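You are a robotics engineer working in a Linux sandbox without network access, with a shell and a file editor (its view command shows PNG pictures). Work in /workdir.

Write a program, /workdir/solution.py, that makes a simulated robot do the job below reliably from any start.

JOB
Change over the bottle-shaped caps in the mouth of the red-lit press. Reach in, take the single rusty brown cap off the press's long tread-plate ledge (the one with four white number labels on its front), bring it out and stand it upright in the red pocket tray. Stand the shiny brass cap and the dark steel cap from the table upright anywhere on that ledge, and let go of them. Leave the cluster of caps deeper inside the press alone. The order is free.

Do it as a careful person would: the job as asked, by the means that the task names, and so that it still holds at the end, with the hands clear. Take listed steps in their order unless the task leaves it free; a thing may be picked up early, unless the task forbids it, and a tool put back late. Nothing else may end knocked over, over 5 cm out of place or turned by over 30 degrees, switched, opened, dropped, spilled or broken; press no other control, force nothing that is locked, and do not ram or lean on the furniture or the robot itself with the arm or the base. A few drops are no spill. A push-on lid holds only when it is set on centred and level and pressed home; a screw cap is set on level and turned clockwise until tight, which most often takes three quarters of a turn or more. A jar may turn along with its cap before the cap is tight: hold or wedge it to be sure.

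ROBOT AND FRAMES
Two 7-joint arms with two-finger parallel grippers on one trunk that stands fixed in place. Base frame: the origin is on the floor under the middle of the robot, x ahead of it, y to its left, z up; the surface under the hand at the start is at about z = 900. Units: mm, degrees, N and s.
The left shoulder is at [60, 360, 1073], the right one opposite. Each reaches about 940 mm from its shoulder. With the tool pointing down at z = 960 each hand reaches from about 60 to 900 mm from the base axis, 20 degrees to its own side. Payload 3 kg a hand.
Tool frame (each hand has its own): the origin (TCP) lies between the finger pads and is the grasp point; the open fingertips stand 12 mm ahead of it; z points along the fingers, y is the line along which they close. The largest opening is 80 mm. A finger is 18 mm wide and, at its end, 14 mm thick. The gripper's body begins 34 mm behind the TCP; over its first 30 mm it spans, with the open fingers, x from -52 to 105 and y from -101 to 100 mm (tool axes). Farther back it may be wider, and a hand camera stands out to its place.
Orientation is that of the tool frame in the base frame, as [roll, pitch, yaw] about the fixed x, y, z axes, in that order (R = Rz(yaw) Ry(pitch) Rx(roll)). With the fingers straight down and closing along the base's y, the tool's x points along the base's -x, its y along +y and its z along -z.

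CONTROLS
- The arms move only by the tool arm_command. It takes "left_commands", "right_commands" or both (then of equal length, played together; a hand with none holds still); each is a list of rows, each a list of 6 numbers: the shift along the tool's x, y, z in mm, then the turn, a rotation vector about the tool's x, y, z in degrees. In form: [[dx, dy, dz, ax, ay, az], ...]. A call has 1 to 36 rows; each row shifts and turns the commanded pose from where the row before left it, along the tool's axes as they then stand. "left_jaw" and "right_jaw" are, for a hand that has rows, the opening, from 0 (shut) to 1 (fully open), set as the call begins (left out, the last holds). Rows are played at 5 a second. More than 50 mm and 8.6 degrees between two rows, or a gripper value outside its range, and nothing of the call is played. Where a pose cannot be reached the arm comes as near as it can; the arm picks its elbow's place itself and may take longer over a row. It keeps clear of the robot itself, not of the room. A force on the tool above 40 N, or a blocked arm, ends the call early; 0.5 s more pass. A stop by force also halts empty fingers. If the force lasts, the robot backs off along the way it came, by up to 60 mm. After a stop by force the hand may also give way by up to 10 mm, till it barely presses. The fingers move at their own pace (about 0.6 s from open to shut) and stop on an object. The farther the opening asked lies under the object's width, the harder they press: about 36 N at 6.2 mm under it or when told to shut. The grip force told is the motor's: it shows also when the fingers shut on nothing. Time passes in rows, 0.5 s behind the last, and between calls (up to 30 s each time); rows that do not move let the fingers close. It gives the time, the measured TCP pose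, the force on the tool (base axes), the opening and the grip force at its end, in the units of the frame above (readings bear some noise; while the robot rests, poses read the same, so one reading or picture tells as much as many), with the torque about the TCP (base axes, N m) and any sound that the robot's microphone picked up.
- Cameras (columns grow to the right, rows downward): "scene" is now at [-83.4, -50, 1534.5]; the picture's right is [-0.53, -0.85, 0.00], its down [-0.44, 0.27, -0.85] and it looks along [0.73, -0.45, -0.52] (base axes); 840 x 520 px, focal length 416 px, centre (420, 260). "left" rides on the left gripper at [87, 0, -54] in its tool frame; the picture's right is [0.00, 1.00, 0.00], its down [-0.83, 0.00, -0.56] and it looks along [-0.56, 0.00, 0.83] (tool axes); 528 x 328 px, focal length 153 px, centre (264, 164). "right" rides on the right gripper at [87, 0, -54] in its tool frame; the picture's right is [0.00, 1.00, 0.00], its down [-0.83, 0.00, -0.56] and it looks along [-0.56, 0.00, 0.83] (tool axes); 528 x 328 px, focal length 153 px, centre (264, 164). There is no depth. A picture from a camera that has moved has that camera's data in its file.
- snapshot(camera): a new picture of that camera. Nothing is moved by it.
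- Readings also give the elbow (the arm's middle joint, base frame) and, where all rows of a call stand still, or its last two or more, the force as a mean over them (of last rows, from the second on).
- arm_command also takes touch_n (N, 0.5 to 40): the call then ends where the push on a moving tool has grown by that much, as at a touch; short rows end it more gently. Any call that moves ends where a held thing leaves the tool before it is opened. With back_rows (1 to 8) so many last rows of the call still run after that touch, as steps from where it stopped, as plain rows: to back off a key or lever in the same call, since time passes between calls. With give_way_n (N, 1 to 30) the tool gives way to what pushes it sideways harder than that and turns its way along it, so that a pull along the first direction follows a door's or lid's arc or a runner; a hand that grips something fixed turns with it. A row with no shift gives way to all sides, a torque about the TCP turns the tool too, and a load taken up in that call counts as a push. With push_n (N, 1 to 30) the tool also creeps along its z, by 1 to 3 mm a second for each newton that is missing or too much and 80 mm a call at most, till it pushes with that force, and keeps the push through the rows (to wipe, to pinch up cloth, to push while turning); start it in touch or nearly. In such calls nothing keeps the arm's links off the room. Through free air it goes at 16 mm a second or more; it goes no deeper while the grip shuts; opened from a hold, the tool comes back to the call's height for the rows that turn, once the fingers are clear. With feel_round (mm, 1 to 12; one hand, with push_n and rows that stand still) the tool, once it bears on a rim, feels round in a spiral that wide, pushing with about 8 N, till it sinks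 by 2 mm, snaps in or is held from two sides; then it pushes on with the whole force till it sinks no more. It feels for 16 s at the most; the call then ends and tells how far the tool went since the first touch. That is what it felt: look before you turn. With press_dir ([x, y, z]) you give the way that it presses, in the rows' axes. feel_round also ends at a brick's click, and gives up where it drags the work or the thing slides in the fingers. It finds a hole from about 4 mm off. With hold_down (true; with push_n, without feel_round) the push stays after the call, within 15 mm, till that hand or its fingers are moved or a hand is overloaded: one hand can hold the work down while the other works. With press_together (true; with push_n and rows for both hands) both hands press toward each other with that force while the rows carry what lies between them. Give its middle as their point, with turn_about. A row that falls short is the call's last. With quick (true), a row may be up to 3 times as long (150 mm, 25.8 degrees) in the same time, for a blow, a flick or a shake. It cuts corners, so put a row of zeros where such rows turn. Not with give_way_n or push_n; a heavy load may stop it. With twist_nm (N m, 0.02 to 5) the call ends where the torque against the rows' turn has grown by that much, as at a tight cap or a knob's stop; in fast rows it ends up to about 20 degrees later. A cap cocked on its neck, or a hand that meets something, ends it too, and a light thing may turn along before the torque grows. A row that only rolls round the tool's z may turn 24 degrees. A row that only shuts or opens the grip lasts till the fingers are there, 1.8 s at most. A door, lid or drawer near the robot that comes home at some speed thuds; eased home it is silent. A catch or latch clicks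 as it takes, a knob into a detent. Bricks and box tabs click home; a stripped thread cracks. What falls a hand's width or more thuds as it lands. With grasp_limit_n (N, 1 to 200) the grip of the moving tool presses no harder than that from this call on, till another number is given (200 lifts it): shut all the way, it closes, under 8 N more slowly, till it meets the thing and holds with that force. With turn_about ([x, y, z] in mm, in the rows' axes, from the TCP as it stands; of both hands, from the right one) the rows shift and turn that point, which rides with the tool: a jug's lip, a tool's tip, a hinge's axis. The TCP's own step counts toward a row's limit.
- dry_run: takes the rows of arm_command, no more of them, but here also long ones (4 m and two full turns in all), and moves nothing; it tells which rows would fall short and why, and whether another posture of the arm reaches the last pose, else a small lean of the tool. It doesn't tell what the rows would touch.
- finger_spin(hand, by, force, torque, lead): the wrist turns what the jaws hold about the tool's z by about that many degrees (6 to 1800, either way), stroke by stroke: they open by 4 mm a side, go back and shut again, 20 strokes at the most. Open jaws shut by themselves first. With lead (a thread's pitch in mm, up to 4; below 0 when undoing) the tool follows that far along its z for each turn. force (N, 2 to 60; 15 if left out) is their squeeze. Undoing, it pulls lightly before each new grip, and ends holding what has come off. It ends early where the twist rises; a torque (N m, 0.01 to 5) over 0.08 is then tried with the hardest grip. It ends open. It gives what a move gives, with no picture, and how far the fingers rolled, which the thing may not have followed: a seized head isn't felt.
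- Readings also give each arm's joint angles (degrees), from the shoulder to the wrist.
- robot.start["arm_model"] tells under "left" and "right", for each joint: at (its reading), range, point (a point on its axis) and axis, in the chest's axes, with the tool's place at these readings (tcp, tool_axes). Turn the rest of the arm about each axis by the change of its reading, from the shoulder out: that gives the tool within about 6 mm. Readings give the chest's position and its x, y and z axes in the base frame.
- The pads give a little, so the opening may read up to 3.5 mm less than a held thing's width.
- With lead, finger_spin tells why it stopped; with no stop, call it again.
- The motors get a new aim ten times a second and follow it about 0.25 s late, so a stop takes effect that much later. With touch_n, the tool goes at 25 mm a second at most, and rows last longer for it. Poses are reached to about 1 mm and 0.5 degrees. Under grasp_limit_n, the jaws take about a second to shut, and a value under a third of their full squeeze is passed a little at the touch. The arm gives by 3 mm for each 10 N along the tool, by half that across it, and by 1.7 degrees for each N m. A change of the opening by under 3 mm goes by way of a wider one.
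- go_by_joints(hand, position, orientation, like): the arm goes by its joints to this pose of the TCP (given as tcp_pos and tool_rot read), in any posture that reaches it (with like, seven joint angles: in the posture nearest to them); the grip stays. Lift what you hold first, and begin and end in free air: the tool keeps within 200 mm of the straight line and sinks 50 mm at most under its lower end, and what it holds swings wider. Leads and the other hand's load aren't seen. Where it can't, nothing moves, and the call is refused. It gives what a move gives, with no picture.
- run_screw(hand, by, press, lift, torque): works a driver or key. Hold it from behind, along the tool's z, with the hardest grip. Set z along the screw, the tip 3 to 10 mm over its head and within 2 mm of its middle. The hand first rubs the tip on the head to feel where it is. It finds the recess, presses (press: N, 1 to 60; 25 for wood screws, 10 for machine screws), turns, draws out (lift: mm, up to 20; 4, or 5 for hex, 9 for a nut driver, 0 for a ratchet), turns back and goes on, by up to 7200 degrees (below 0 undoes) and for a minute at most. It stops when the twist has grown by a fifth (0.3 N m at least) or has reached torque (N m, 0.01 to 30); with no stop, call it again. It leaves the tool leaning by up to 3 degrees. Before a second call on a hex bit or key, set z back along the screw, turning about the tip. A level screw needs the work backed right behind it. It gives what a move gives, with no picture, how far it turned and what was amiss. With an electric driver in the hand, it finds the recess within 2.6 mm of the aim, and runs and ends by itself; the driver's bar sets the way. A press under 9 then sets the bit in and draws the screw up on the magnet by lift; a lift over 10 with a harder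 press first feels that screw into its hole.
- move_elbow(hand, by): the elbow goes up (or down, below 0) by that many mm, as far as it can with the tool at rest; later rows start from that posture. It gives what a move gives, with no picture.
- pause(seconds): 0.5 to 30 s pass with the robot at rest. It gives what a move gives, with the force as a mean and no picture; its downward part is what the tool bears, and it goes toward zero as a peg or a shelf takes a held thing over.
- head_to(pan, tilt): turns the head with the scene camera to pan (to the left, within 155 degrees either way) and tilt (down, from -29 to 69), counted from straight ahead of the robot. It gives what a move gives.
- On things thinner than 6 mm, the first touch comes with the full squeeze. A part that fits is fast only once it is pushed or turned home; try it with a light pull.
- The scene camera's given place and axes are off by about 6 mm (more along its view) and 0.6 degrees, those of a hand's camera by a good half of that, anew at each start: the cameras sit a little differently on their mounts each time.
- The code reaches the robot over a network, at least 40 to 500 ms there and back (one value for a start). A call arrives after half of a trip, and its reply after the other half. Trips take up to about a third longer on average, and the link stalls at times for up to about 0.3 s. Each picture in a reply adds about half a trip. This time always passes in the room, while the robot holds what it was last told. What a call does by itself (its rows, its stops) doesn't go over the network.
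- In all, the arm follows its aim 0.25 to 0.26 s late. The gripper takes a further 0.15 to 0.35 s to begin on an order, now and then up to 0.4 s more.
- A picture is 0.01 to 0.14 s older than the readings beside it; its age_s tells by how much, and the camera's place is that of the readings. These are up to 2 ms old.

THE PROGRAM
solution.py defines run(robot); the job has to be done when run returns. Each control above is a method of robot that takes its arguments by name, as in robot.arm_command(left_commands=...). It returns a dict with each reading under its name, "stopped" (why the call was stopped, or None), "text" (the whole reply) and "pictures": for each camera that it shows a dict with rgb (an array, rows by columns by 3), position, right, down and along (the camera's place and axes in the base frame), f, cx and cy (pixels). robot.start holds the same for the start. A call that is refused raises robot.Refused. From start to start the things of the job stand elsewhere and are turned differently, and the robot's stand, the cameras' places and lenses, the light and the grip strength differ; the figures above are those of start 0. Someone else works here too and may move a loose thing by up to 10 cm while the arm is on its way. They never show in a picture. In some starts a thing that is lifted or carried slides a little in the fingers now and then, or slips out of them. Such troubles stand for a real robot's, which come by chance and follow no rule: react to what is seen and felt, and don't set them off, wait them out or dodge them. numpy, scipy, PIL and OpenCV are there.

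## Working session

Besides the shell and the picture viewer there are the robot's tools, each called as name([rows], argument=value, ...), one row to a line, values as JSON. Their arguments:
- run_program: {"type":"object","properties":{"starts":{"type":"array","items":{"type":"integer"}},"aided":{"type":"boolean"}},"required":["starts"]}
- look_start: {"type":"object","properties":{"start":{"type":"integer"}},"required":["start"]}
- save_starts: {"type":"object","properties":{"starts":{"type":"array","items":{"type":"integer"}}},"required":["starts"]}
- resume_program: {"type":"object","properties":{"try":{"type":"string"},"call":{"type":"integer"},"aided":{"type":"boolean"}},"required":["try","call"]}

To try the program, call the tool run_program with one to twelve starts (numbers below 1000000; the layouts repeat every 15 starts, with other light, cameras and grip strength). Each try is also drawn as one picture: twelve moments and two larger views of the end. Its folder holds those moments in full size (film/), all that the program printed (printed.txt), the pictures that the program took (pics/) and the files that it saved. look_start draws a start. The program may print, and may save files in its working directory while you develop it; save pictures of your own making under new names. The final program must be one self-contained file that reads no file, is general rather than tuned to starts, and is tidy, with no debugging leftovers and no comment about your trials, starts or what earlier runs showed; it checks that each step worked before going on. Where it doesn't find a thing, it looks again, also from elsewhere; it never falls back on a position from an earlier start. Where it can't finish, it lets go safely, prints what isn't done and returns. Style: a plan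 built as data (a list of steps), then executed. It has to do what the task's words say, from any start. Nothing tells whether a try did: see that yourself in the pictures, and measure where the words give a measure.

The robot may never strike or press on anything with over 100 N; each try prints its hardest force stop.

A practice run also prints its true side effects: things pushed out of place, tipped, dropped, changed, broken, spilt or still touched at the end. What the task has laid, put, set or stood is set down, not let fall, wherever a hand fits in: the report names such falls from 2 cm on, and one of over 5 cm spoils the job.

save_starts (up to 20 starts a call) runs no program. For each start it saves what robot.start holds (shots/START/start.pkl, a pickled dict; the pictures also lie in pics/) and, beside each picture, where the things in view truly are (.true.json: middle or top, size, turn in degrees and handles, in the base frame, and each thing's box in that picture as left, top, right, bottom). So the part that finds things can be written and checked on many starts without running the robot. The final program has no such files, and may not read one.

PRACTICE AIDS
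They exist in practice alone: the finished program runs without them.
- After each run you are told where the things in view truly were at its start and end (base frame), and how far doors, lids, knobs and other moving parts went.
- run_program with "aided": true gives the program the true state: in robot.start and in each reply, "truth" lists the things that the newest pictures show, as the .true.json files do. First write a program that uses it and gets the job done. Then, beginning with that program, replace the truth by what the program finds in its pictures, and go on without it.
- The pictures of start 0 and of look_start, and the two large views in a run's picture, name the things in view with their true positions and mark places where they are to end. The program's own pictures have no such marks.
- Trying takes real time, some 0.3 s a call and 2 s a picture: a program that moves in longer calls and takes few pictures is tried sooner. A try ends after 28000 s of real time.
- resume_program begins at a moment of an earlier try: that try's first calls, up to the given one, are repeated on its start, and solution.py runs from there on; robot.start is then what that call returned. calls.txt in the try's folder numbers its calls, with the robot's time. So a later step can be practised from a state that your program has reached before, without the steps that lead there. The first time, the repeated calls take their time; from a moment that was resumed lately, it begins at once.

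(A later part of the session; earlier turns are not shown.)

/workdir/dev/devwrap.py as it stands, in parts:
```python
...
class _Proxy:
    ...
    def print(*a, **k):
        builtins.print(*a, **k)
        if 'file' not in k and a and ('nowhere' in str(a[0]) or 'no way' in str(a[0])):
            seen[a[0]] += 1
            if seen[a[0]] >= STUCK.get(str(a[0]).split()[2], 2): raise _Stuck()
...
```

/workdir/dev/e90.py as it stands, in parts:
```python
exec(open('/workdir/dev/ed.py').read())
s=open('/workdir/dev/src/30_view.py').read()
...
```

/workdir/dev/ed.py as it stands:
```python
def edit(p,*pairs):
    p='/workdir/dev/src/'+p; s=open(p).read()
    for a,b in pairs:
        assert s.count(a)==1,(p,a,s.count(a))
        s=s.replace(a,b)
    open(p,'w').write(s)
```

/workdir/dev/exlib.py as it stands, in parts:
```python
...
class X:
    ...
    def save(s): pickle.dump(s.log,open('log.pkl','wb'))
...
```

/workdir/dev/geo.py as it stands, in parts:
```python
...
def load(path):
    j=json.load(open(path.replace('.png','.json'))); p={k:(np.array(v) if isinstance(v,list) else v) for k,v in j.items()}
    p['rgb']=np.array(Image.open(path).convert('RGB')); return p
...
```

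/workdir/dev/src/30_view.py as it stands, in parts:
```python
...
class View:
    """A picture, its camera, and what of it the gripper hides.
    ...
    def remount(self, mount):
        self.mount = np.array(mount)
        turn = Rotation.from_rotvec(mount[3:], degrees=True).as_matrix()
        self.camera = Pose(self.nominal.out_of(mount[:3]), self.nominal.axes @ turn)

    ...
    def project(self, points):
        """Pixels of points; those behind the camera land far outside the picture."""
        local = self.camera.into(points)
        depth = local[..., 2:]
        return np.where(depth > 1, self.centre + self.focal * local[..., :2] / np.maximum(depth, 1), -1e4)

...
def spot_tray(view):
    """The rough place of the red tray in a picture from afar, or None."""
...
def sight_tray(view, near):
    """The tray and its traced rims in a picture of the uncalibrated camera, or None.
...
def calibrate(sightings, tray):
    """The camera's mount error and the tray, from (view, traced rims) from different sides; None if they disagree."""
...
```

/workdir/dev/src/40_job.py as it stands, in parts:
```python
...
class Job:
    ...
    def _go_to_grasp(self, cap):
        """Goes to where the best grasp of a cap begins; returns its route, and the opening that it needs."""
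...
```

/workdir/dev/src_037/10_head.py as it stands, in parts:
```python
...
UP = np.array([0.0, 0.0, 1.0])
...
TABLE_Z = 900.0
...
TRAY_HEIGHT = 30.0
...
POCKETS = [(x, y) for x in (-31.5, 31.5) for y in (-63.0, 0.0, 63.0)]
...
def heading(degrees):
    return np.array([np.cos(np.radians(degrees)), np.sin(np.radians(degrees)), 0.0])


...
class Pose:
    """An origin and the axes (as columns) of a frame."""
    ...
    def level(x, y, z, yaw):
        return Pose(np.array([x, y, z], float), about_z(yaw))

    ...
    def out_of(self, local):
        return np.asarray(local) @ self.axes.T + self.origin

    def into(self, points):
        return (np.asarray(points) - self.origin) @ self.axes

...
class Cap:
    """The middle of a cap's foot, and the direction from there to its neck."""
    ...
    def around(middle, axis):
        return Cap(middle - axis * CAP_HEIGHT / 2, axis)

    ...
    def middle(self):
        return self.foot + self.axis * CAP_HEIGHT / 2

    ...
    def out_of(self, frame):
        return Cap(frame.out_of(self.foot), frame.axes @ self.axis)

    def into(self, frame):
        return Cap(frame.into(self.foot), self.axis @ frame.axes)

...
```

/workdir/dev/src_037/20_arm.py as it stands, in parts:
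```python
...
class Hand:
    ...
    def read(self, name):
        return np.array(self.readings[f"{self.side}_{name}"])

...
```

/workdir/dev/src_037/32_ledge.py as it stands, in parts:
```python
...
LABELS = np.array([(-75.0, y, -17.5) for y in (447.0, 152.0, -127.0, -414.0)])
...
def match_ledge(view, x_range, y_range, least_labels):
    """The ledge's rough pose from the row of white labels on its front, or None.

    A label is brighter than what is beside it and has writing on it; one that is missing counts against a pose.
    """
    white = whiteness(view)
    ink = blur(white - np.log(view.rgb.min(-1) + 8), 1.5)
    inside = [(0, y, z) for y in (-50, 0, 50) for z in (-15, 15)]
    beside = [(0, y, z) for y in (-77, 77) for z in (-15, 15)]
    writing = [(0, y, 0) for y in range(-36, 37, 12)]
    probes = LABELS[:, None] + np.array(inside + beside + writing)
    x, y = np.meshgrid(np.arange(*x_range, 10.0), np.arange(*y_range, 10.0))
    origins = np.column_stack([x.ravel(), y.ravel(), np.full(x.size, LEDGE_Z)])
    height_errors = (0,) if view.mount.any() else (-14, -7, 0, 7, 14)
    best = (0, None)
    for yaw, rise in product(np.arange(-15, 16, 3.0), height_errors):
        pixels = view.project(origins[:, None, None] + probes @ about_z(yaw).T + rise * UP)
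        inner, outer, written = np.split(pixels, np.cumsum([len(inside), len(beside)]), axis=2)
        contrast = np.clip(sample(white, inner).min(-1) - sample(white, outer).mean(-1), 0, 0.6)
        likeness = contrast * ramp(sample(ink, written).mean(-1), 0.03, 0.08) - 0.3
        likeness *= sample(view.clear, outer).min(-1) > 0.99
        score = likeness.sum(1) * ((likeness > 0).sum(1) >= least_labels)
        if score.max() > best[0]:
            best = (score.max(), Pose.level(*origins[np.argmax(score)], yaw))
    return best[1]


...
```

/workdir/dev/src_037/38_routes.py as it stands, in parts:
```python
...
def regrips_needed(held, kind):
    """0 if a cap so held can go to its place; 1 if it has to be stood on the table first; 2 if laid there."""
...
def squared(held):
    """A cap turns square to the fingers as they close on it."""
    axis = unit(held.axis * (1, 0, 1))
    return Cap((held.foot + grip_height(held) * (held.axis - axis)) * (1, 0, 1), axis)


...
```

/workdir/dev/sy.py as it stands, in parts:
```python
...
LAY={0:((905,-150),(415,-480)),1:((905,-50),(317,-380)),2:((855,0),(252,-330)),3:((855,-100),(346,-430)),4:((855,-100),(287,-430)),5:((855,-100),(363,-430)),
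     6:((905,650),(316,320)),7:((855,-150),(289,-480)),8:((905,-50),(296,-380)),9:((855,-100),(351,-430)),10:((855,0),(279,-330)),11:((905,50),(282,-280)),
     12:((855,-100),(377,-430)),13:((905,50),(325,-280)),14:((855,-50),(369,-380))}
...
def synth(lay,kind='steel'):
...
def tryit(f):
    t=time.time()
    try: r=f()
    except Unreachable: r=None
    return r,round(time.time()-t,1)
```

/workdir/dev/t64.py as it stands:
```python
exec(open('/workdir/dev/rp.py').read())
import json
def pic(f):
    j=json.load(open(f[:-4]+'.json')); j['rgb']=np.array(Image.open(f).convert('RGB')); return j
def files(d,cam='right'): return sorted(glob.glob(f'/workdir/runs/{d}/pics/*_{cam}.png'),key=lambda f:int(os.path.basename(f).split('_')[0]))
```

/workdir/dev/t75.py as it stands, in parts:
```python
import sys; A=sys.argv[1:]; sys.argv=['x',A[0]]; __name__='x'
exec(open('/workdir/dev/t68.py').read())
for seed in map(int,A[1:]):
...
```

```bash
cd /workdir/dev; cat t68.py; cat sy.py; cat src/38_routes.py
```

```text
# recoverability of lying caps: python t68.py zone seed0 count
exec(open('/workdir/dev/sy.py').read())
zone=sys.argv[1]; res=[]
def case(seed):
    rng=np.random.default_rng(seed); lay=int(rng.integers(15)); job=synth(lay)
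    obs=job.cell.obstacles('steel')
    for _ in range(1000):
        if zone=='bins': x,y,az=rng.uniform(-10,43),rng.uniform(-480,60),rng.choice([-90,90])+rng.normal()*25
        if zone=='under': x,y,az=rng.uniform(-130,40),rng.uniform(-520,150),rng.uniform(0,360)
        if zone=='button': x,y,az=rng.uniform(-450,-290),rng.uniform(-340,-170),rng.uniform(0,360)
        if zone=='table': x,y,az=rng.uniform(-640,-130),rng.uniform(-650,350),rng.uniform(0,360)
        cap=lying(job,x,y,az); d=room(obs[1:],cap.foot+np.outer([18,34,50],cap.axis))
        if d.min()>17.5 and room(obs[1:],cap.foot+np.outer([0,78],cap.axis)).min()>6: break
    return lay,job,cap,(round(x),round(y),round((az+180)%360-180))
def attempt(job,cap):
    job.cell.caps['steel']=cap
    if tryit(lambda:job._choose_hand(cap) or 1)[0] is None: return 'NOHAND'
    r,t=tryit(lambda:job._go(job._close_views(cap,85)))
    if not r: return 'NOVIEW1'
    sight=unit(r[0].out_of(HAND_CAMERA.origin)-cap.middle)
    O=[(route,p) for route,p in job._close_views(cap,50) if 0.5<unit(route[0].out_of(HAND_CAMERA.origin)-cap.middle)@sight<0.85]
    tag='' if tryit(lambda:job._go(O))[0] else 'NOVIEW2 '
    r,t=tryit(lambda:job._go_to_grasp(cap))
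    if r: return tag+'grasp'
    job.cell.clutter.make_way(cap)
    r,t=tryit(lambda:job._go(nudge_routes(cap,job.cell.obstacles('steel')+brinks(job.cell.ledge),job.hand.home),SHUT))
    if not r: return tag+'NONE'
    push=r[2].origin-r[1].origin; along=abs(unit(push)@cap.axis)>0.7
    return tag+('rake' if r[1].origin[2]>cap.middle[2]+CAP_RADIUS+RAKE_HOVER else 'push')+('-axial' if along else '')+' tilt%.0f'%np.degrees(np.arccos(-r[1].axes[2,2]))
def one(seed):
    t=time.process_time(); lay,job,cap,where=case(seed); out=attempt(job,cap); return seed,lay,where,out,round(time.process_time()-t)
if __name__=='__main__':
    import multiprocessing as mp, collections
    with mp.Pool(2) as p: res=p.map(one,range(int(sys.argv[2]),int(sys.argv[2])+int(sys.argv[3])),1)
    print(collections.Counter(r[3] for r in res),'cpu mean',np.mean([r[4] for r in res]),'max',max(r[4] for r in res))
    for r in res:
        if 'NO' in r[3] or 'rake-axial' in r[3]: print(r)
exec(open('/workdir/dev/t54.py').read().split("if __name__")[0])
LAY={0:((905,-150),(415,-480)),1:((905,-50),(317,-380)),2:((855,0),(252,-330)),3:((855,-100),(346,-430)),4:((855,-100),(287,-430)),5:((855,-100),(363,-430)),
     6:((905,650),(316,320)),7:((855,-150),(289,-480)),8:((905,-50),(296,-380)),9:((855,-100),(351,-430)),10:((855,0),(279,-330)),11:((905,50),(282,-280)),
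     12:((855,-100),(377,-430)),13:((905,50),(325,-280)),14:((855,-50),(369,-380))}
BASE=pickle.load(open('/workdir/shots/0/start.pkl','rb'))
def setq(hand,q):
    p=hand.arm.pose(q); hand.readings=dict(hand.readings)
    hand.readings[hand.side+'_joint angles']=np.degrees(q).tolist(); hand.readings[hand.side+'_tcp_pos']=p.origin.tolist()
    hand.readings[hand.side+'_tool_rot']=Rotation.from_matrix(p.axes).as_euler('xyz',degrees=True).tolist()
def synth(lay,kind='steel'):
    (lx,ly),(tx,ty)=LAY[lay]; job=Job(Fake(BASE,[],0))
    for h in job.hands:
        q,ok=h.arm.solve(h.parking.origin[None],h.parking.axes[None],np.radians([[4,-33,-7,101,-4,112,-3]]),60); setq(h,q[0])
        def swing(q,h=h): setq(h,q); return True
        h.swing=swing; h.lens={'grey':1}
    if lay!=6: job.hand,job.idle=job.hands[1],job.hands[0]
    job.main=job.hand; job.cell=Cell(Pose.level(tx,ty,900,0),Pose.level(lx,ly,1166,0)); job.kind=kind
    g=job.cell.clutter.grid
    job.cell.clutter._mark(((np.abs(g[...,0]-tx-198)<80)&(np.abs(g[...,1]-ty+130)<125))|((np.abs(g[...,0]-tx-180)<48)&(np.abs(g[...,1]-ty-220)<62)),1)
    return job
def lying(job,x,y,az): return Cap.around(job.cell.ledge.out_of([x,y,918.2-1166]),heading(az))
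def tryit(f):
    t=time.time()
    try: r=f()
    except Unreachable: r=None
    return r,round(time.time()-t,1)
# ------------------------------------------------------------------ routes
# Each function offers routes to choose from, as (list of tool poses, penalty).

GRIP_HEIGHT = 45.0
TILT_PENALTIES = {45: 0, 50: 1, 55: 3, 60: 6, 38: 12, 28: 50}
LYING_GRIPS = [(0, 54.0), (15, 62.0), (25, 70.0), (35, OPEN), (0, 47.0)]    # the fingers' skew to the cap, and opening
NUDGE_LEANS = [(0, 0), (0, 20), (0, 45), (180, -20), (180, 0), (180, 45), *product((90, -90), (0, 35, 50)),
               *product((180, 160, -160, 140, -140), (54, 60, 66))]     # the fingers' azimuth to the way, and tilt
RAKE_ANGLES = (12, 23, 35, 44)      # how far behind the top of a cap the fingertips bear on it; the farther the better
RAKE_HOVER = 7.0        # a rake begins so far above the cap, and goes the rest by touch
RAKE_BITE = 2.0         # and then presses in so far
EASE = 12.0
LIFT = 42.0
CARRY_HEIGHT = 110.0    # over the table: a cap passes over what stands there, and does not fall far if it slips


def backed(pose):
    """Drawn back along the fingers: clear of a cap, and with the camera above it."""
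    return pose.shifted(-100 * pose.axes[:, 2] + 10 * UP)


def raised(pose):
    """Drawn back, and so high that a held cap passes over standing ones."""
    return backed(pose).shifted(30 * UP)


def ducked(pose):
    """Drawn back almost level, so as to come out from under the ledge."""
    return pose.shifted(-170 * heading(azimuth_of(pose.axes[:, 2])) + 30 * UP)


def down_from_ledge(lifted, ledge):
    """From just above the ledge: out over its lip, and down in front of it to where caps are carried."""
    foremost = (ledge.into(lifted.out_of(OPEN_HAND[:, :3]))[:, 0] + OPEN_HAND[:, 3]).max()
    foremost = max(foremost, ledge.into(lifted.origin)[0] + 55)     # the held cap
    out = lifted.shifted((LEDGE_FRONT - 28 - foremost) * ledge.axes[:, 0])
    return [out, out.shifted((TABLE_Z + CARRY_HEIGHT - LEDGE_Z - LIFT) * UP)]


def viewing(target, azimuth, dip, distance):
    """The tool pose from which the camera looks at a target, and sees it above the fingers."""
    axes = tilted(azimuth, 112 - dip)
    eye = target - distance * (np.cos(np.radians(dip)) * heading(azimuth) - np.sin(np.radians(dip)) * UP)
    return Pose(eye - axes @ HAND_CAMERA.origin, axes)


def view_routes(target, azimuth, dip, distance, spread=40):
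    return [([viewing(target, azimuth + turn, dip - flatter, distance)], 0.4 * abs(turn) + 0.8 * flatter)
            for turn in np.linspace(-spread, spread, 9) for flatter in (0, 10, 20)]


def close_view_routes(target, obstacles, azimuth, dip):
    """Views from all round that have a free line of sight; those from an azimuth and a dip are best."""
    offers = []
    for turn, slope, distance in product(range(-180, 180, 20), (85, 70, 60, 50, 40, 30), (210, 290)):
        pose = viewing(target, azimuth + turn, slope, distance)
        sight = target + np.linspace(0.25, 1, 12)[:, None] * (pose.out_of(HAND_CAMERA.origin) - target)
        if room(obstacles, sight).min() > 15:
            offers.append(([pose], 0.1 * abs(turn) + 0.8 * abs(slope - dip) + 0.2 * distance))
    return offers


def grip_height(held):
    return -held.foot @ held.axis


def standing_tilt(held):
    """The tilt of the tool at which a held cap is upright."""
    return np.degrees(np.arctan2(held.axis[0], -held.axis[2]))


def regrips_needed(held, kind):
    """0 if a cap so held can go to its place; 1 if it has to be stood on the table first; 2 if laid there."""
    room_below = ((OPEN_HAND[:, :3] - held.foot) @ held.axis - OPEN_HAND[:, 3]).min()
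    if room_below < 7:
        return 2
    tilt = standing_tilt(held)
    camera_above, camera_below = 33 < tilt < 66 and room_below > 21, -50 < tilt < -33
    if kind == "rusty":     # it goes into a pocket only if it sits firmly and the camera sees its top
        return 0 if camera_above and grip_height(held) < 60 else 1
    return 0 if camera_above or camera_below else 1


def fits_in_hand(held, opening):
    """Tells whether a cap so placed clears the palm, and the fingers as they go round it."""
    heights, radii = CAP_PROFILE
    nearest_palm = (held.foot[2] + heights * held.axis[2] - radii * np.hypot(*held.axis[:2])).min()
    pad_edges = np.array(list(product((-9, 9), (-opening / 2, opening / 2), range(-30, 13, 6))))
    return nearest_palm > -31 and held.distance(pad_edges).min() > 3


def squared(held):
    """A cap turns square to the fingers as they close on it."""
    axis = unit(held.axis * (1, 0, 1))
    return Cap((held.foot + grip_height(held) * (held.axis - axis)) * (1, 0, 1), axis)


def standing_grasps(cap, kind):
    """Tool poses round an upright cap, as (pose, penalty); on the way to the ledge, the hand should turn little."""
    turning = 0.0 if kind == "rusty" else 0.15
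    return [(Pose(cap.foot + GRIP_HEIGHT * cap.axis, tilted(azimuth, tilt)), penalty + turning * abs(azimuth))
            for azimuth, (tilt, penalty) in product(range(-180, 180, 10), TILT_PENALTIES.items())]


def lying_grasps(cap, kind, skew, opening):
    """Tool poses round a lying cap, askew to it by so many degrees, as (pose, penalty)."""
    grasps = []
    turns = {way + side * skew for way in (0, 180) for side in (-1, 1)}
    tilts = range(-20, 61, 8) if skew else range(-28, 61, 4)
    for turn, tilt, height, above in product(sorted(turns), tilts, (49, 38, 26, 14), (1, 5)):
        grasp = Pose(cap.foot + height * cap.axis + above * UP, tilted(azimuth_of(cap.axis) + turn, tilt))
        held = cap.into(grasp)
        if fits_in_hand(held, opening) and (not skew or 20 < height < 45):
            regrips = regrips_needed(squared(held), kind)
            grasps.append((grasp, 45 * regrips + 0.3 * abs(tilt) * (regrips == 2) + 2.5 * above + 9 * (height < 20)))
    return grasps


def exposure(point, ledge):
    """How far a point lies beyond the table's lane, toward the front edge."""
    return max(TABLE_LANE - ledge.into(point)[0], 0)


def first_moves(cap, obstacles, ledge):
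    """The shifts that ease a cap off its place, and then draw it away from the brink as far as there is room."""
    x, _, z = ledge.into(cap.middle)
    ease = (LIFT if cap.upright and z < 0 else EASE) * UP
    wanted = min(LEDGE_LANE - x, 0) if z > 0 else exposure(cap.middle, ledge)
    draws = np.outer(np.linspace(0, wanted, 11), ledge.axes[:, 0])
    spine = cap.foot + ease + np.outer((CAP_RADIUS, 40, 60), cap.axis)
    free = room(obstacles, spine + draws[1:, None]).min(1) > CAP_RADIUS + 10
    return ease, draws[np.cumprod(free).sum()]


def grasp_routes(cap, grasps, obstacles, ledge):
    """Ways to pick a cap up with one of some (pose, penalty): hover, grasp, draw in, lift, bring away."""
    routes = []
    x, _, z = ledge.into(cap.middle)
    ease, inward = first_moves(cap, obstacles, ledge)
    draws = [(inward, 0), (0 * inward, 0.4 * np.linalg.norm(inward))] if inward.any() else [(inward, 0)]
    for (grasp, penalty), (draw, extra) in product(grasps, draws):
        lifted = grasp.shifted(draw + LIFT * UP)
        if z > 0:
            away = down_from_ledge(lifted, ledge)
        else:
            away = [raised(grasp) if x > TABLE_LANE + 80 else grasp.shifted(draw + CARRY_HEIGHT * UP)]
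        routes.append(([backed(grasp), grasp, grasp.shifted(ease + draw), lifted, *away], penalty + extra))
        if z < 0 and x > TABLE_LANE and grasp.axes[2, 0] > 0.45:
            eased = grasp.shifted(EASE * UP)
            routes.append(([ducked(grasp), grasp, eased, eased, ducked(grasp)], penalty + 70))
    return routes


def nudge_starts(cap, azimuth):
    """Poses of the shut fingers, behind a lying cap or over it, to move it toward an azimuth, as (pose, penalty)."""
    way = heading(azimuth)
    lengthways = cap.axis @ way
    behind = cap.middle - (22 + (CAP_HEIGHT / 2 if abs(lengthways) > 0.5 else CAP_RADIUS)) * way
    for lean, tilt in NUDGE_LEANS:
        axes = tilted(azimuth + lean, tilt)
        yield Pose(behind + 2 * UP, axes), 0
        if lengthways > -0.5:
            yield Pose(behind + 21 * UP, axes), 4      # this clears a lip
        tips = np.array(list(product((-9, 9), (-14, 14), [12]))) @ axes.T
        for angle in (0,) if abs(lengthways) > 0.5 else RAKE_ANGLES:
            normal = np.cos(np.radians(angle)) * UP - np.sin(np.radians(angle)) * way
            if axes[:, 2] @ normal < 0:
                touching = tips[tips @ normal < (tips @ normal).min() + 1].mean(0)
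                contact = cap.foot + 28 * cap.axis + CAP_RADIUS * normal
                yield Pose(contact - touching + RAKE_HOVER * UP, axes), 120 - 2 * angle


def nudge_approaches(cap, azimuth):
    """The ways to those poses that keep clear of the cap, as (hover, start, penalty)."""
    return [(hover, start, penalty + extra) for start, penalty in nudge_starts(cap, azimuth)
            for hover, extra in ((backed(start), 0), (ducked(start), 20))
            if all(hand_gap([cap], start.shifted(back * unit(hover.origin - start.origin)), SHUT_HAND) > -3
                   for back in range(0, 71, 14))]


def nudge_routes(cap, obstacles, toward):
    """Ways to push or rake a lying cap into the open: hover, at the cap, moved, drawn back."""
    routes = []
    outline = cap.foot + np.outer((10, 30, 50), cap.axis) + 5 * UP
    for azimuth in azimuth_of(cap.axis) + np.arange(0, 360, 90):
        approaches = nudge_approaches(cap, azimuth)
        for length in (18, 35, 60, 90, 130, 180):
            push = length * heading(azimuth)
            passing = room(obstacles, outline + np.linspace(0, 1, 8)[:, None, None] * push).min(1)
            if passing.min() < min(passing[0] - 3, CAP_RADIUS):
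                break
            grasps = [Pose(cap.middle + push + 7 * UP, tilted(azimuth_of(cap.axis) + turn, tilt))
                      for turn, tilt in product((0, 180), (0, 25, 45))]
            cramped = max(8 - max(hand_gap(obstacles, grasp) for grasp in grasps), 0)
            cost = 3 * cramped + 0.1 * length + 0.1 * np.linalg.norm(cap.middle + push - toward)
            stroke = push + 8 * heading(azimuth)
            routes += [([hover, start, start.shifted(stroke), hover.shifted(stroke + 15 * UP)], cost + penalty)
                       for hover, start, penalty in approaches]
    return routes


def setting_route(pose):
    """The way to set a cap down: draw near, hover, set down."""
    return [raised(pose), pose.shifted(LIFT * UP), pose]


def standing_routes(held, spots, azimuths=range(0, 360, 15)):
    """Ways to stand a held cap on one of some (place, penalty), with the fingers pointing toward an azimuth."""
    tilt = standing_tilt(held)
    turns = [tilted(azimuth + 180 * (tilt < 0), tilt) for azimuth in azimuths]
    return [(setting_route(Pose(spot - axes @ held.foot, axes)), penalty) for spot, penalty in spots for axes in turns]


def ledge_routes(held, spots, ledge):
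    """Ways to stand a held cap on the ledge: draw near below it, rise, hover, set down."""
    return [([*reversed(down_from_ledge(above, ledge)), above, pose], penalty)
            for (_, above, pose), penalty in standing_routes(held, spots, range(-40, 41, 10))]


def laying_routes(held, spots):
    """Ways to lay a held cap on one of some (place, penalty); it is best picked up with its neck toward the press."""
    turns = [tilted(azimuth, standing_tilt(held) % 180 - 90) for azimuth in range(0, 360, 20)]
    just_above = (CAP_RADIUS + 10) * UP     # the rest of the way is gone by touch
    return [(setting_route(Pose(spot + just_above - axes @ held.middle, axes)),
             penalty + 0.4 * abs(azimuth_of(axes @ held.axis))) for spot, penalty in spots for axes in turns]
```

```bash
cd /workdir/dev; cat > t84.py <<'E'
exec(open('/workdir/dev/t64.py').read())
from multiprocessing import Pool
R=pickle.load(open('/tmp/cal.pkl','rb'))
def one(a):
    r,seed=a; d,F,near,m0,t0,y0,_=r
    rng=np.random.default_rng(seed); k=rng.integers(1,4); sh=heading(rng.uniform(0,360))*rng.choice([5,10,20,40])
    tray=Pose.level(*near,0); S=[]
    for i,f in enumerate(F):
        p=pic(f)
        if i>=k: p=dict(p,position=np.array(p['position'])+sh)
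        v=View(p,80.); s=sight_tray(v,tray)
        if s is None: return d,seed,'NO SIGHT'
        tray,tr=s; S.append((v,tr))
    c=calibrate(S,tray)
    return d,k,sh,(c[0]-m0 if c else 'REJECT')
if __name__=='__main__':
    for o in Pool(2).imap(one,[(r,i) for i,r in enumerate(R[:24])]): print(*o,flush=True)
E
time OMP_NUM_THREADS=1 python t84.py
```

```text
026_start400 3 [-2.48 19.85  0.  ] REJECT
026_start401 2 [19.04 -6.12  0.  ] REJECT
026_start402 3 [-3.    9.54  0.  ] REJECT
026_start403 3 [0.41 4.98 0.  ] REJECT
026_start404 3 [-39.9   -2.84   0.  ] REJECT
026_start405 3 [ 14.24 -37.38   0.  ] REJECT
026_start406 2 [-11.06  16.66   0.  ] REJECT
026_start407 3 [ 15.97 -12.04   0.  ] REJECT
026_start408 3 [ 9.97 -0.8   0.  ] REJECT
026_start409 2 [-9.17 38.93  0.  ] REJECT
026_start410 3 [10.51 38.59  0.  ] REJECT
026_start411 1 [-5.    0.02  0.  ] REJECT
027_start412 2 [ 9.45 -3.28  0.  ] REJECT
027_start413 3 [ 24.58 -31.56   0.  ] REJECT
027_start414 1 [-25.68  30.67   0.  ] REJECT
027_start415 3 [  8.04 -18.31   0.  ] REJECT
027_start416 2 [-18.14   8.43   0.  ] REJECT
027_start417 3 [21.23 33.9   0.  ] REJECT
027_start418 3 [-2.03 -9.79  0.  ] REJECT
027_start419 2 [ 8.93 -4.49  0.  ] REJECT
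027_start420 3 [-9.7   2.42  0.  ] REJECT
027_start421 1 [-31.48 -24.68   0.  ] REJECT
027_start422 3 [3.13 9.5  0.  ] REJECT
027_start423 1 [-12.61 -15.53   0.  ] REJECT
real	2m38.285s
user	5m2.690s
sys	0m2.177s
```

```bash
cd /workdir/dev; cat > t85.py <<'E'
exec(open('/workdir/dev/t68.py').read().split("if __name__")[0].replace("zone=sys.argv[1]","zone=0"))
def one(seed):
    rng=np.random.default_rng(seed); lay=int(rng.integers(15)); job=synth(lay,'rusty'); t=time.process_time()
    tray=job.cell.tray
    if seed%2:  # foot in a pocket, leaning over a rim
        p=POCKETS[rng.integers(6)]; az=rng.choice([0,90,180,270])+rng.normal()*15; el=rng.uniform(10,45)
        ax=heading(az)*np.cos(np.radians(el))+UP*np.sin(np.radians(el))
        foot=tray.out_of([*p,0])-heading(az)*12+UP*(6+18.2*np.cos(np.radians(el))+max(0,(45-el))*0.35)
        cap=Cap(foot,ax)
    else:
        az=rng.uniform(0,360); el=0; cap=Cap.around(tray.out_of([rng.uniform(-50,50),rng.uniform(-80,80),rng.uniform(38,47)]),heading(az))
    job.cell.caps['rusty']=cap
    r,_=tryit(lambda:job._go_to_grasp(cap))
    out='NONE' if not r else 'grasp open %.0f regrips %d'%(r[1],regrips_needed(squared(cap.into(r[0][1])),'rusty'))
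    return seed,lay,tray.into(cap.middle).round(),round(az),round(el),out,round(time.process_time()-t)
if __name__=='__main__':
    import multiprocessing as mp
    with mp.Pool(2) as p:
        for r in p.imap(one,range(30)): print(*r)
E
time OMP_NUM_THREADS=1 python t85.py
```

```text
0 12 [-46. -77.  45.] 97 0 grasp open 54 regrips 2 2
1 7 [ 33. -79.  47.] 275 43 grasp open 54 regrips 0 2
2 12 [ 31. -65.  43.] 107 0 grasp open 54 regrips 0 2
3 12 [-10. -61.  47.] 6 30 grasp open 54 regrips 0 2
4 10 [ 48. -67.  43.] 184 0 grasp open 54 regrips 2 2
5 10 [56. -2. 45.] -4 20 grasp open 54 regrips 0 1
6 6 [-13. -20.  47.] 124 0 grasp open 54 regrips 2 1
7 14 [  6. -61.  45.] 176 18 grasp open 54 regrips 0 2
8 10 [-18.  46.  46.] 355 0 grasp open 54 regrips 0 1
9 6 [23. 46. 47.] 245 37 grasp open 54 regrips 0 1
10 11 [ 33. -56.  43.] 75 0 grasp open 54 regrips 1 1
11 2 [-23. -88.  43.] 288 11 grasp open 54 regrips 1 1
12 9 [-31. -51.  41.] 341 0 NONE 2
13 13 [38. 39. 45.] 284 19 grasp open 54 regrips 0 2
14 2 [20. 58. 44.] 130 0 grasp open 54 regrips 2 1
15 13 [ 7. 10. 43.] 159 12 grasp open 54 regrips 2 1
16 8 [-41. -24.  44.] 155 0 grasp open 54 regrips 2 1
17 11 [55. 60. 46.] -8 23 grasp open 54 regrips 0 2
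18 13 [-22. -67.  47.] 258 0 grasp open 54 regrips 2 1
19 8 [-34.  89.  43.] 96 12 grasp open 54 regrips 1 1
20 13 [-38.   4.  42.] 166 0 NONE 2
21 4 [43. 23. 44.] 63 13 grasp open 54 regrips 0 1
22 11 [-41.  25.  42.] 72 0 grasp open 54 regrips 1 1
23 0 [32. 26. 44.] 89 14 grasp open 54 regrips 2 2
24 5 [ 7.  1. 43.] 146 0 grasp open 54 regrips 2 1
25 7 [-35. -87.  46.] 262 23 grasp open 54 regrips 0 1
26 12 [-43.  34.  45.] 84 0 grasp open 54 regrips 1 2
27 0 [55.  6. 45.] 14 21 grasp open 54 regrips 1 2
28 9 [ 27. -75.  38.] 319 0 NONE 3
29 14 [-56. -62.  45.] 178 19 grasp open 54 regrips 2 1
real	0m23.500s
user	0m45.506s
sys	0m0.124s
```

```bash
cd /workdir/dev; python - <<'E'
exec(open('/workdir/dev/ed.py').read())
edit('38_routes.py',("""    for turn, tilt, height, above in product(sorted(turns), tilts, (49, 38, 26, 14), (1, 5)):
""","""    on_a_tray = TRAY_HEIGHT < cap.middle[2] - TABLE_Z < 2 * TRAY_HEIGHT
    for turn, tilt, height, above in product(sorted(turns), tilts, (49, 38, 26, 14), (1, 5, 8)[:2 + on_a_tray]):
"""))
s=open('src/38_routes.py').read()
s=s.replace("""    on_a_tray = TRAY_HEIGHT < cap.middle[2] - TABLE_Z < 2 * TRAY_HEIGHT
    for turn, tilt, height, above in product(sorted(turns), tilts, (49, 38, 26, 14), (1, 5, 8)[:2 + on_a_tray]):
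""","""    on_a_tray = TRAY_HEIGHT < cap.middle[2] - TABLE_Z < 2 * TRAY_HEIGHT
    above_axis = (1, 5, 8) if on_a_tray else (1, 5)
    for turn, tilt, height, above in product(sorted(turns), tilts, (49, 38, 26, 14), above_axis):
""")
open('src/38_routes.py','w').write(s)
E
OMP_NUM_THREADS=1 python t85.py | grep -c NONE; cat devwrap.py; ./build.sh dev
```

```text
1


# ---- development wrapper: records every call
import pickle as _pickle, time as _time, traceback as _tb
_run = run
STUCK = {'rusty': 6}
class _Stuck(BaseException): pass
class _Proxy:
    def __init__(s, robot): s.r = robot; s.start = robot.start; s.Refused = robot.Refused; s.calls = []; s.log = open('log.txt', 'w'); s.clock = 0
    def __getattr__(s, name):
        def call(**kw):
            import sys
            f = sys._getframe(1); st = []
            while f and len(st) < 7: st.append(f.f_code.co_name); f = f.f_back
            try: o = getattr(s.r, name)(**kw)
            except s.r.Refused as e:
                s.calls.append((name, kw, 'refused', st)); print(len(s.calls), name, 'REFUSED', e, file=s.log, flush=True); raise
            s.calls.append((name, kw, o, st)); s.clock = o.get('clock', s.clock)
            side = kw.get('hand') or kw.get('camera') or ('left' if 'left_commands' in kw else 'right')
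            print(len(s.calls), s.clock, name, '<'.join(x for x in st if x not in ('play', 'run', 'carry_out', '<genexpr>', '<module>')), o.get(side + '_tcp_pos', ''), o.get(side + '_grip_width', ''), o.get('stopped') or '', file=s.log, flush=True)
            return o
        return call
def run(robot):
    p = _Proxy(robot); t = _time.process_time()
    if robot.start.get('clock', 0) > 1:     # resumed: bring the arms to a start posture
        base = _pickle.load(open('/workdir/shots/0/start.pkl', 'rb'))
        for side in ('right', 'left'):
            if robot.start[side + '_tcp_pos'][2] < 1400:
                o = robot.go_by_joints(hand=side, position=[330, -420 if side == 'right' else 420, 1400], orientation=[180, 0, 180], like=[4, -33, -7, 101, -4, 112, -3])
        p.start = {**base, **o, **robot.snapshot(camera='scene')}
    global print
    import builtins, collections; seen = collections.Counter()
    def print(*a, **k):
        builtins.print(*a, **k)
        if 'file' not in k and a and ('nowhere' in str(a[0]) or 'no way' in str(a[0])):
            seen[a[0]] += 1
            if seen[a[0]] >= STUCK.get(str(a[0]).split()[2], 2): raise _Stuck()
    try: _run(p)
    except _Stuck: pass
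    finally:
        _pickle.dump((p.start, p.calls), open('calls.pkl', 'wb')); print('cpu', round(_time.process_time() - t), 'clock', p.clock)
1932 lines
```

resume_program(try="037_start447", call=68, aided=true)

```text
start 447: the program ran to its end; ended at 411 s after 139 calls; force stops 0; side effects: none; picture: runs/038_start447/film.png
truly, at the start (base frame, mm): rusty cap middle [879.0, -421.0, 1205.0], turned -102.0 degrees; pocket tray middle [377.0, -430.0, 915.0], turned -90.0 degrees; brass master cap middle [347.0, -255.0, 939.0], turned -112.0 degrees; tread plate ledge top [855.0, -100.0, 1166.0], turned -90.0 degrees; stock steel cap middle [406.0, -75.0, 939.0], turned 64.0 degrees; left start button middle [485.0, 155.0, 962.0], slid to -0.0 (shut 0.0, open 4.0)
truly, at the end (base frame, mm): rusty cap middle [346.0, -493.0, 945.0], turned 73.0 degrees; pocket tray middle [378.0, -430.0, 915.0], turned -90.0 degrees; brass master cap middle [825.0, -198.0, 1205.0], turned -12.0 degrees; tread plate ledge top [855.0, -100.0, 1166.0], turned -90.0 degrees; stock steel cap middle [824.0, -350.0, 1205.0], turned 73.0 degrees; right start button middle [485.0, -355.0, 962.0], slid to -0.0 (shut 0.0, open 4.0); scouring sponge middle [557.0, -210.0, 916.0]; pocket tray middle [575.0, -560.0, 915.0], turned -93.0 degrees
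truly, parts that move: left start button slides from 0 (shut) to 4 (open) mm: -0 at the start, -0 to -0 on the way, -0 at the end; right start button slides from 0 (shut) to 4 (open) mm: -0 at the start, -0 to -0 on the way, -0 at the end; gauge plunger slides from 0 (shut) to 32 (open) mm: -0 at the start, -0 to -0 on the way, -0 at the end; right pin carriage slides from 0 (shut) to 485 (open) mm: 215 at the start, 215 to 215 on the way, 215 at the end; right press ram slides from 0 (shut) to 92 (open) mm: 0.1 at the start, 0.1 to 0.1 on the way, 0.1 at the end; parts scale tare button slides from 0 (shut) to 2 (open) mm: -0 at the start, -0 to -0 on the way, -0 at the end
All three caps stand in their places.
cpu 52 clock 410.5
```

```bash
cd /workdir/dev; cat > t86.py <<'E'
exec(open('/workdir/dev/t64.py').read())
exec(open('/workdir/dev/sy.py').read())
from multiprocessing import Pool
def one(a):
    d,seed=a; rng=np.random.default_rng(seed); lay=int(d[9:])%15
    sc=sorted(glob.glob(f'/workdir/runs/{d}/pics/*_scene.png')); want=rng.normal(size=6)*np.array([4,4,8,.4,.4,.4])*2
    tray=ledge=None
    for s in sc:
        v=View(pic(s)); v.remount(want); v.mount=np.zeros(6)
        tray=tray or spot_tray(v); ledge=ledge or match_ledge(v,(650,1150),(-900,1100),4)
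    L,T=LAY[lay]
    return d,len(sc),want.round(1),tray and (tray.origin[:2]-T).round(),ledge and ((ledge.origin[:2]-L).round(),ledge.yaw)
if __name__=='__main__':
    ds=[os.path.basename(p) for p in sorted(glob.glob('/workdir/runs/0[23]*_start4*')) if os.path.basename(p)[:3] in('026','027','035','037')]
    for o in Pool(2).imap(one,[(d,i) for i,d in enumerate(ds)]): print(*o,flush=True)
E
time OMP_NUM_THREADS=1 python t86.py
```

```text
026_start400 2 [ 1.  -1.1 10.2  0.1 -0.4  0.3] [3. 1.] (array([5., 0.]), np.float64(-3.0000000000000004))
026_start401 1 [ 2.8  6.6  5.3 -1.   0.7  0.4] [-15.  -0.] (array([ -5., -10.]), np.float64(-3.0000000000000004))
026_start402 1 [ 1.5 -4.2 -6.6 -2.   1.4  0.9] [-38. -20.] (array([-15., -30.]), np.float64(-3.0000000000000004))
026_start403 1 [ 16.3 -20.4   6.7  -0.5  -0.4  -0.2] [ 18. -16.] (array([ 15., -10.]), np.float64(0.0))
026_start404 2 [-5.2 -1.4 26.6  0.5 -1.3 -0. ] [48.  8.] (array([55., 30.]), np.float64(0.0))
026_start405 2 [ -6.4 -10.6  -4.    0.3   0.9   0.1] [ 21. -27.] (array([ 15., -10.]), np.float64(-3.0000000000000004))
026_start406 2 [  8.4  14.2 -40.9  -0.1   0.8   1.1] [-31.  -4.] (array([-45., -20.]), np.float64(-3.0000000000000004))
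026_start407 1 [ 0.   2.4 -4.4 -0.7 -0.4 -0.8] [ 11. -12.] (array([-5.,  0.]), np.float64(0.0))
026_start408 2 [-13.9 -10.7 -21.8  -0.3  -1.9  -0.2] [20. 23.] (array([-15.,  40.]), np.float64(0.0))
026_start409 1 [ -6.4   1.9 -26.5   0.5   0.9  -0.4] [ -3. -36.] None
026_start410 1 [ -8.8  -5.8 -12.5   0.2  -0.2   0.1] [ 30. -24.] None
026_start411 1 [ 0.3 10.9 19.6 -0.4 -0.2 -0.4] [-15.  -8.] None
027_start412 2 [-0.1  8.4 11.9  0.6  1.3 -1. ] [ -4. -23.] (array([ 25., -30.]), np.float64(0.0))
027_start413 1 [ 14.6 -24.6  15.3   0.1   1.1   0.3] [ 31. -41.] (array([ 25., -40.]), np.float64(0.0))
027_start414 2 [  5.6  -7.8 -25.2  -2.3  -0.3   1. ] [-41.  14.] (array([-25., -10.]), np.float64(0.0))
027_start415 1 [-11.4  -7.5   6.3  -0.4   0.4   0.6] [ 5. -4.] (array([5., 0.]), np.float64(0.0))
027_start416 2 [-4.8  5.  16.6  0.8  1.5 -0.3] [ 16. -29.] (array([ 15., -20.]), np.float64(0.0))
027_start417 2 [ 8.8  2.7 -8.6 -1.  -1.5  0. ] [-4. -1.] (array([-15.,   0.]), np.float64(0.0))
027_start418 1 [-3.5 -9.  10.8 -0.9  1.6  0.7] [-10. -15.] (array([  5., -40.]), np.float64(-3.0000000000000004))
027_start419 2 [-3.   8.   6.7 -0.5  0.5 -1.2] [-16. -13.] (array([ -5., -20.]), np.float64(3.0000000000000004))
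027_start420 1 [-2.9  9.6 22.3  0.3  0.3 -0.4] [-7. -2.] (array([  5., -10.]), np.float64(3.0000000000000004))
027_start421 1 [  2.9  12.1 -28.6   1.3  -0.   -0.6] [ 16. -17.] None
027_start422 2 [-11.2  -9.6 -20.8  -0.5   1.2  -1.3] [  4. -20.] (array([ -5., -10.]), np.float64(3.0000000000000004))
027_start423 1 [ 4.4  1.7 -0.9 -1.9  0.3 -1.7] [-25.  -3.] (array([-25.,  10.]), np.float64(0.0))
035_start424 2 [ 10.8   2.7 -18.6  -0.1  -0.3  -0.2] [-2.  4.] (array([ 5., 10.]), np.float64(0.0))
035_start425 1 [ 2.8 -0.  -8.5 -1.8  0.   0.7] [-22.   8.] (array([-15., -10.]), np.float64(0.0))
035_start426 1 [-15.4 -24.2  18.5   1.3   1.1  -0.3] [53. 28.] (array([85., 40.]), np.float64(3.0000000000000004))
035_start427 1 [10.   6.2 15.4 -0.9  0.7 -0.1] [-37.  -8.] None
035_start428 1 [-9.7  1.1 -3.7 -0.4  0.2  0.7] [-5. -3.] (array([-5.,  0.]), np.float64(0.0))
035_start429 2 [-3.1  0.4 -2.6 -0.1  0.1 -0.2] [-34.   7.] (array([-15., -10.]), np.float64(0.0))
035_start430 1 [ 12.6   5.9 -15.5  -0.2  -0.2   1.9] [ 2. -9.] None
035_start431 1 [-3.2  2.1  9.7 -0.8  0.6  0.2] [ 1. -0.] (array([ 15., -10.]), np.float64(-3.0000000000000004))
035_start432 1 [ 7.3  6.  -0.4  0.5 -0.5 -1.5] [  7. -17.] (array([-15.,   0.]), np.float64(3.0000000000000004))
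035_start433 1 [ 3.2 -4.5  9.4  0.  -1.3  0.8] [26. 15.] (array([25., 20.]), np.float64(-3.0000000000000004))
035_start434 1 [ -0.3 -10.1  41.2   0.4   0.5  -0.2] [ 36. -18.] (array([ 35., -20.]), np.float64(0.0))
035_start435 1 [-9.1  6.2 18.4  0.6  1.2  0. ] [  6. -16.] (array([ 15., -30.]), np.float64(0.0))
037_start436 2 [-8.9 -2.3 -4.2 -0.2  0.9  0.1] [-1. -9.] (array([ -5., -10.]), np.float64(0.0))
037_start437 2 [  7.2  -3.7 -21.    0.5   0.8   0.4] [ 11. -23.] (array([  5., -20.]), np.float64(0.0))
037_start438 1 [11.6  1.1  4.3  0.7  0.4  1.2] [  9. -26.] (array([ 15., -30.]), np.float64(0.0))
037_start439 1 [ 0.2  2.4  2.9 -0.7 -0.9  0.3] [-2. 10.] (array([ 5., 10.]), np.float64(0.0))
037_start440 2 [ -9.1  -8.6 -12.1   0.6  -0.8  -0.8] [30. -7.] (array([ 5., 20.]), np.float64(3.0000000000000004))
037_start441 3 [-9.9  2.1 -0.1  0.4 -1.1  0.9] [-8. 39.] None
037_start442 1 [ 2.4 -8.3 12.   0.8 -1.6 -1. ] [ 52. -18.] (array([25., 20.]), np.float64(3.0000000000000004))
037_start443 1 [ 2.   5.4 -9.4 -0.7 -1.6  0.8] [-9. 23.] (array([-5., 20.]), np.float64(-3.0000000000000004))
037_start444 1 [11.6  0.8  5.2  0.9  0.7  0.5] [ -4. -32.] (array([ 15., -40.]), np.float64(0.0))
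037_start445 2 [-3.7 -5.   2.2  0.7 -0.1  0.2] [ 38. -17.] (array([45.,  0.]), np.float64(0.0))
037_start446 1 [-4.   9.7 -4.3  0.6 -0.9 -1.1] [-2. 28.] (array([-5., 50.]), np.float64(0.0))
037_start447 1 [ -5.3   0.8 -30.4  -1.6  -1.1  -0.6] [-22.  19.] (array([-25.,  30.]), np.float64(3.0000000000000004))
real	1m42.947s
user	3m10.675s
sys	0m9.824s
```

```bash
cd /workdir/dev; python - <<'E'
exec(open('/workdir/dev/ed.py').read())
edit('32_ledge.py',("else (-14, -7, 0, 7, 14)","else range(-28, 29, 7)"))
E
time OMP_NUM_THREADS=1 python t86.py | sed 's/np.float64//; s/array//; s/00000000000004//' | awk '{print}' | cut -c1-130
```

```text
026_start400 2 [ 1.  -1.1 10.2  0.1 -0.4  0.3] [3. 1.] (([5., 0.]), (-3.00))
026_start401 1 [ 2.8  6.6  5.3 -1.   0.7  0.4] [-15.  -0.] (([ -5., -10.]), (-3.00))
026_start402 1 [ 1.5 -4.2 -6.6 -2.   1.4  0.9] [-38. -20.] (([-15., -30.]), (-3.00))
026_start403 1 [ 16.3 -20.4   6.7  -0.5  -0.4  -0.2] [ 18. -16.] (([ 15., -10.]), (0.0))
026_start404 2 [-5.2 -1.4 26.6  0.5 -1.3 -0. ] [48.  8.] (([55., 30.]), (0.0))
026_start405 2 [ -6.4 -10.6  -4.    0.3   0.9   0.1] [ 21. -27.] (([ 15., -10.]), (-3.00))
026_start406 2 [  8.4  14.2 -40.9  -0.1   0.8   1.1] [-31.  -4.] (([-45., -20.]), (-3.00))
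026_start407 1 [ 0.   2.4 -4.4 -0.7 -0.4 -0.8] [ 11. -12.] (([-5.,  0.]), (0.0))
026_start408 2 [-13.9 -10.7 -21.8  -0.3  -1.9  -0.2] [20. 23.] (([-5., 40.]), (0.0))
026_start409 1 [ -6.4   1.9 -26.5   0.5   0.9  -0.4] [ -3. -36.] (([ -5., -20.]), (0.0))
026_start410 1 [ -8.8  -5.8 -12.5   0.2  -0.2   0.1] [ 30. -24.] (([15.,  0.]), (0.0))
026_start411 1 [ 0.3 10.9 19.6 -0.4 -0.2 -0.4] [-15.  -8.] None
027_start412 2 [-0.1  8.4 11.9  0.6  1.3 -1. ] [ -4. -23.] (([ 25., -30.]), (0.0))
027_start413 1 [ 14.6 -24.6  15.3   0.1   1.1   0.3] [ 31. -41.] (([ 25., -40.]), (0.0))
027_start414 2 [  5.6  -7.8 -25.2  -2.3  -0.3   1. ] [-41.  14.] (([-25., -10.]), (0.0))
027_start415 1 [-11.4  -7.5   6.3  -0.4   0.4   0.6] [ 5. -4.] (([5., 0.]), (0.0))
027_start416 2 [-4.8  5.  16.6  0.8  1.5 -0.3] [ 16. -29.] (([ 15., -20.]), (0.0))
027_start417 2 [ 8.8  2.7 -8.6 -1.  -1.5  0. ] [-4. -1.] (([-15.,   0.]), (0.0))
027_start418 1 [-3.5 -9.  10.8 -0.9  1.6  0.7] [-10. -15.] (([  5., -40.]), (-3.00))
027_start419 2 [-3.   8.   6.7 -0.5  0.5 -1.2] [-16. -13.] (([ -5., -20.]), (3.00))
027_start420 1 [-2.9  9.6 22.3  0.3  0.3 -0.4] [-7. -2.] (([  5., -10.]), (3.00))
027_start421 1 [  2.9  12.1 -28.6   1.3  -0.   -0.6] [ 16. -17.] (([ 5., 10.]), (3.00))
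027_start422 2 [-11.2  -9.6 -20.8  -0.5   1.2  -1.3] [  4. -20.] (([-5.,  0.]), (0.0))
027_start423 1 [ 4.4  1.7 -0.9 -1.9  0.3 -1.7] [-25.  -3.] (([-15.,   0.]), (0.0))
035_start424 2 [ 10.8   2.7 -18.6  -0.1  -0.3  -0.2] [-2.  4.] (([ 5., 10.]), (0.0))
035_start425 1 [ 2.8 -0.  -8.5 -1.8  0.   0.7] [-22.   8.] (([-15., -10.]), (0.0))
035_start426 1 [-15.4 -24.2  18.5   1.3   1.1  -0.3] [53. 28.] (([65., 30.]), (3.00))
035_start427 1 [10.   6.2 15.4 -0.9  0.7 -0.1] [-37.  -8.] (([-15., -20.]), (0.0))
035_start428 1 [-9.7  1.1 -3.7 -0.4  0.2  0.7] [-5. -3.] (([-5.,  0.]), (0.0))
035_start429 2 [-3.1  0.4 -2.6 -0.1  0.1 -0.2] [-34.   7.] (([-15., -10.]), (0.0))
035_start430 1 [ 12.6   5.9 -15.5  -0.2  -0.2   1.9] [ 2. -9.] (([ -5., -10.]), (-3.00))
035_start431 1 [-3.2  2.1  9.7 -0.8  0.6  0.2] [ 1. -0.] (([ 15., -10.]), (-3.00))
035_start432 1 [ 7.3  6.  -0.4  0.5 -0.5 -1.5] [  7. -17.] (([-15.,   0.]), (3.00))
035_start433 1 [ 3.2 -4.5  9.4  0.  -1.3  0.8] [26. 15.] (([25., 20.]), (-3.00))
035_start434 1 [ -0.3 -10.1  41.2   0.4   0.5  -0.2] [ 36. -18.] (([ 55., -20.]), (0.0))
035_start435 1 [-9.1  6.2 18.4  0.6  1.2  0. ] [  6. -16.] (([ 15., -30.]), (0.0))
037_start436 2 [-8.9 -2.3 -4.2 -0.2  0.9  0.1] [-1. -9.] (([ -5., -10.]), (0.0))
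037_start437 2 [  7.2  -3.7 -21.    0.5   0.8   0.4] [ 11. -23.] (([ -5., -20.]), (0.0))
037_start438 1 [11.6  1.1  4.3  0.7  0.4  1.2] [  9. -26.] (([ 15., -30.]), (0.0))
037_start439 1 [ 0.2  2.4  2.9 -0.7 -0.9  0.3] [-2. 10.] (([ 5., 10.]), (0.0))
037_start440 2 [ -9.1  -8.6 -12.1   0.6  -0.8  -0.8] [30. -7.] (([ 5., 20.]), (3.00))
037_start441 3 [-9.9  2.1 -0.1  0.4 -1.1  0.9] [-8. 39.] (([ -45., -270.]), (-3.00))
037_start442 1 [ 2.4 -8.3 12.   0.8 -1.6 -1. ] [ 52. -18.] (([25., 20.]), (3.00))
037_start443 1 [ 2.   5.4 -9.4 -0.7 -1.6  0.8] [-9. 23.] (([-5., 20.]), (-3.00))
037_start444 1 [11.6  0.8  5.2  0.9  0.7  0.5] [ -4. -32.] (([ 15., -40.]), (0.0))
037_start445 2 [-3.7 -5.   2.2  0.7 -0.1  0.2] [ 38. -17.] (([45.,  0.]), (0.0))
037_start446 1 [-4.   9.7 -4.3  0.6 -0.9 -1.1] [-2. 28.] (([-5., 50.]), (0.0))
037_start447 1 [ -5.3   0.8 -30.4  -1.6  -1.1  -0.6] [-22.  19.] (([-25.,  30.]), (3.00))
real	3m5.231s
user	5m43.302s
sys	0m18.846s
```

```bash
cd /workdir/dev; cat > t87.py <<'E'
exec(open('/workdir/dev/t64.py').read())
exec(open('/workdir/dev/sy.py').read())
d='037_start441'; rng=np.random.default_rng(41); want=rng.normal(size=6)*np.array([4,4,8,.4,.4,.4])*2
ims=[]
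for s in sorted(glob.glob(f'/workdir/runs/{d}/pics/*_scene.png')):
    v=View(pic(s)); v.remount(want); v.mount=np.zeros(6)
    l=match_ledge(v,(650,1150),(-900,1100),4); print(s,l and (l.origin,l.yaw))
    im=np.uint8(v.rgb).copy()
    for L,c in ((l,(255,0,255)),(Pose.level(905,650,1166,0),(0,255,255))):
        if L:
            for p in v.project(L.out_of(LABELS)): cv2.circle(im,tuple(np.int32(p)),4,c,-1)
    ims.append(im)
ims.append(ims[0]*0)
Image.fromarray(np.vstack([np.hstack(ims[:2]),np.hstack(ims[2:4])])).save('/tmp/a.png')
E
python t87.py
```

```text
/workdir/runs/037_start441/pics/000_scene.png None
/workdir/runs/037_start441/pics/005_scene.png None
/workdir/runs/037_start441/pics/007_scene.png (array([ 860.,  380., 1166.]), np.float64(-3.0000000000000004))
```

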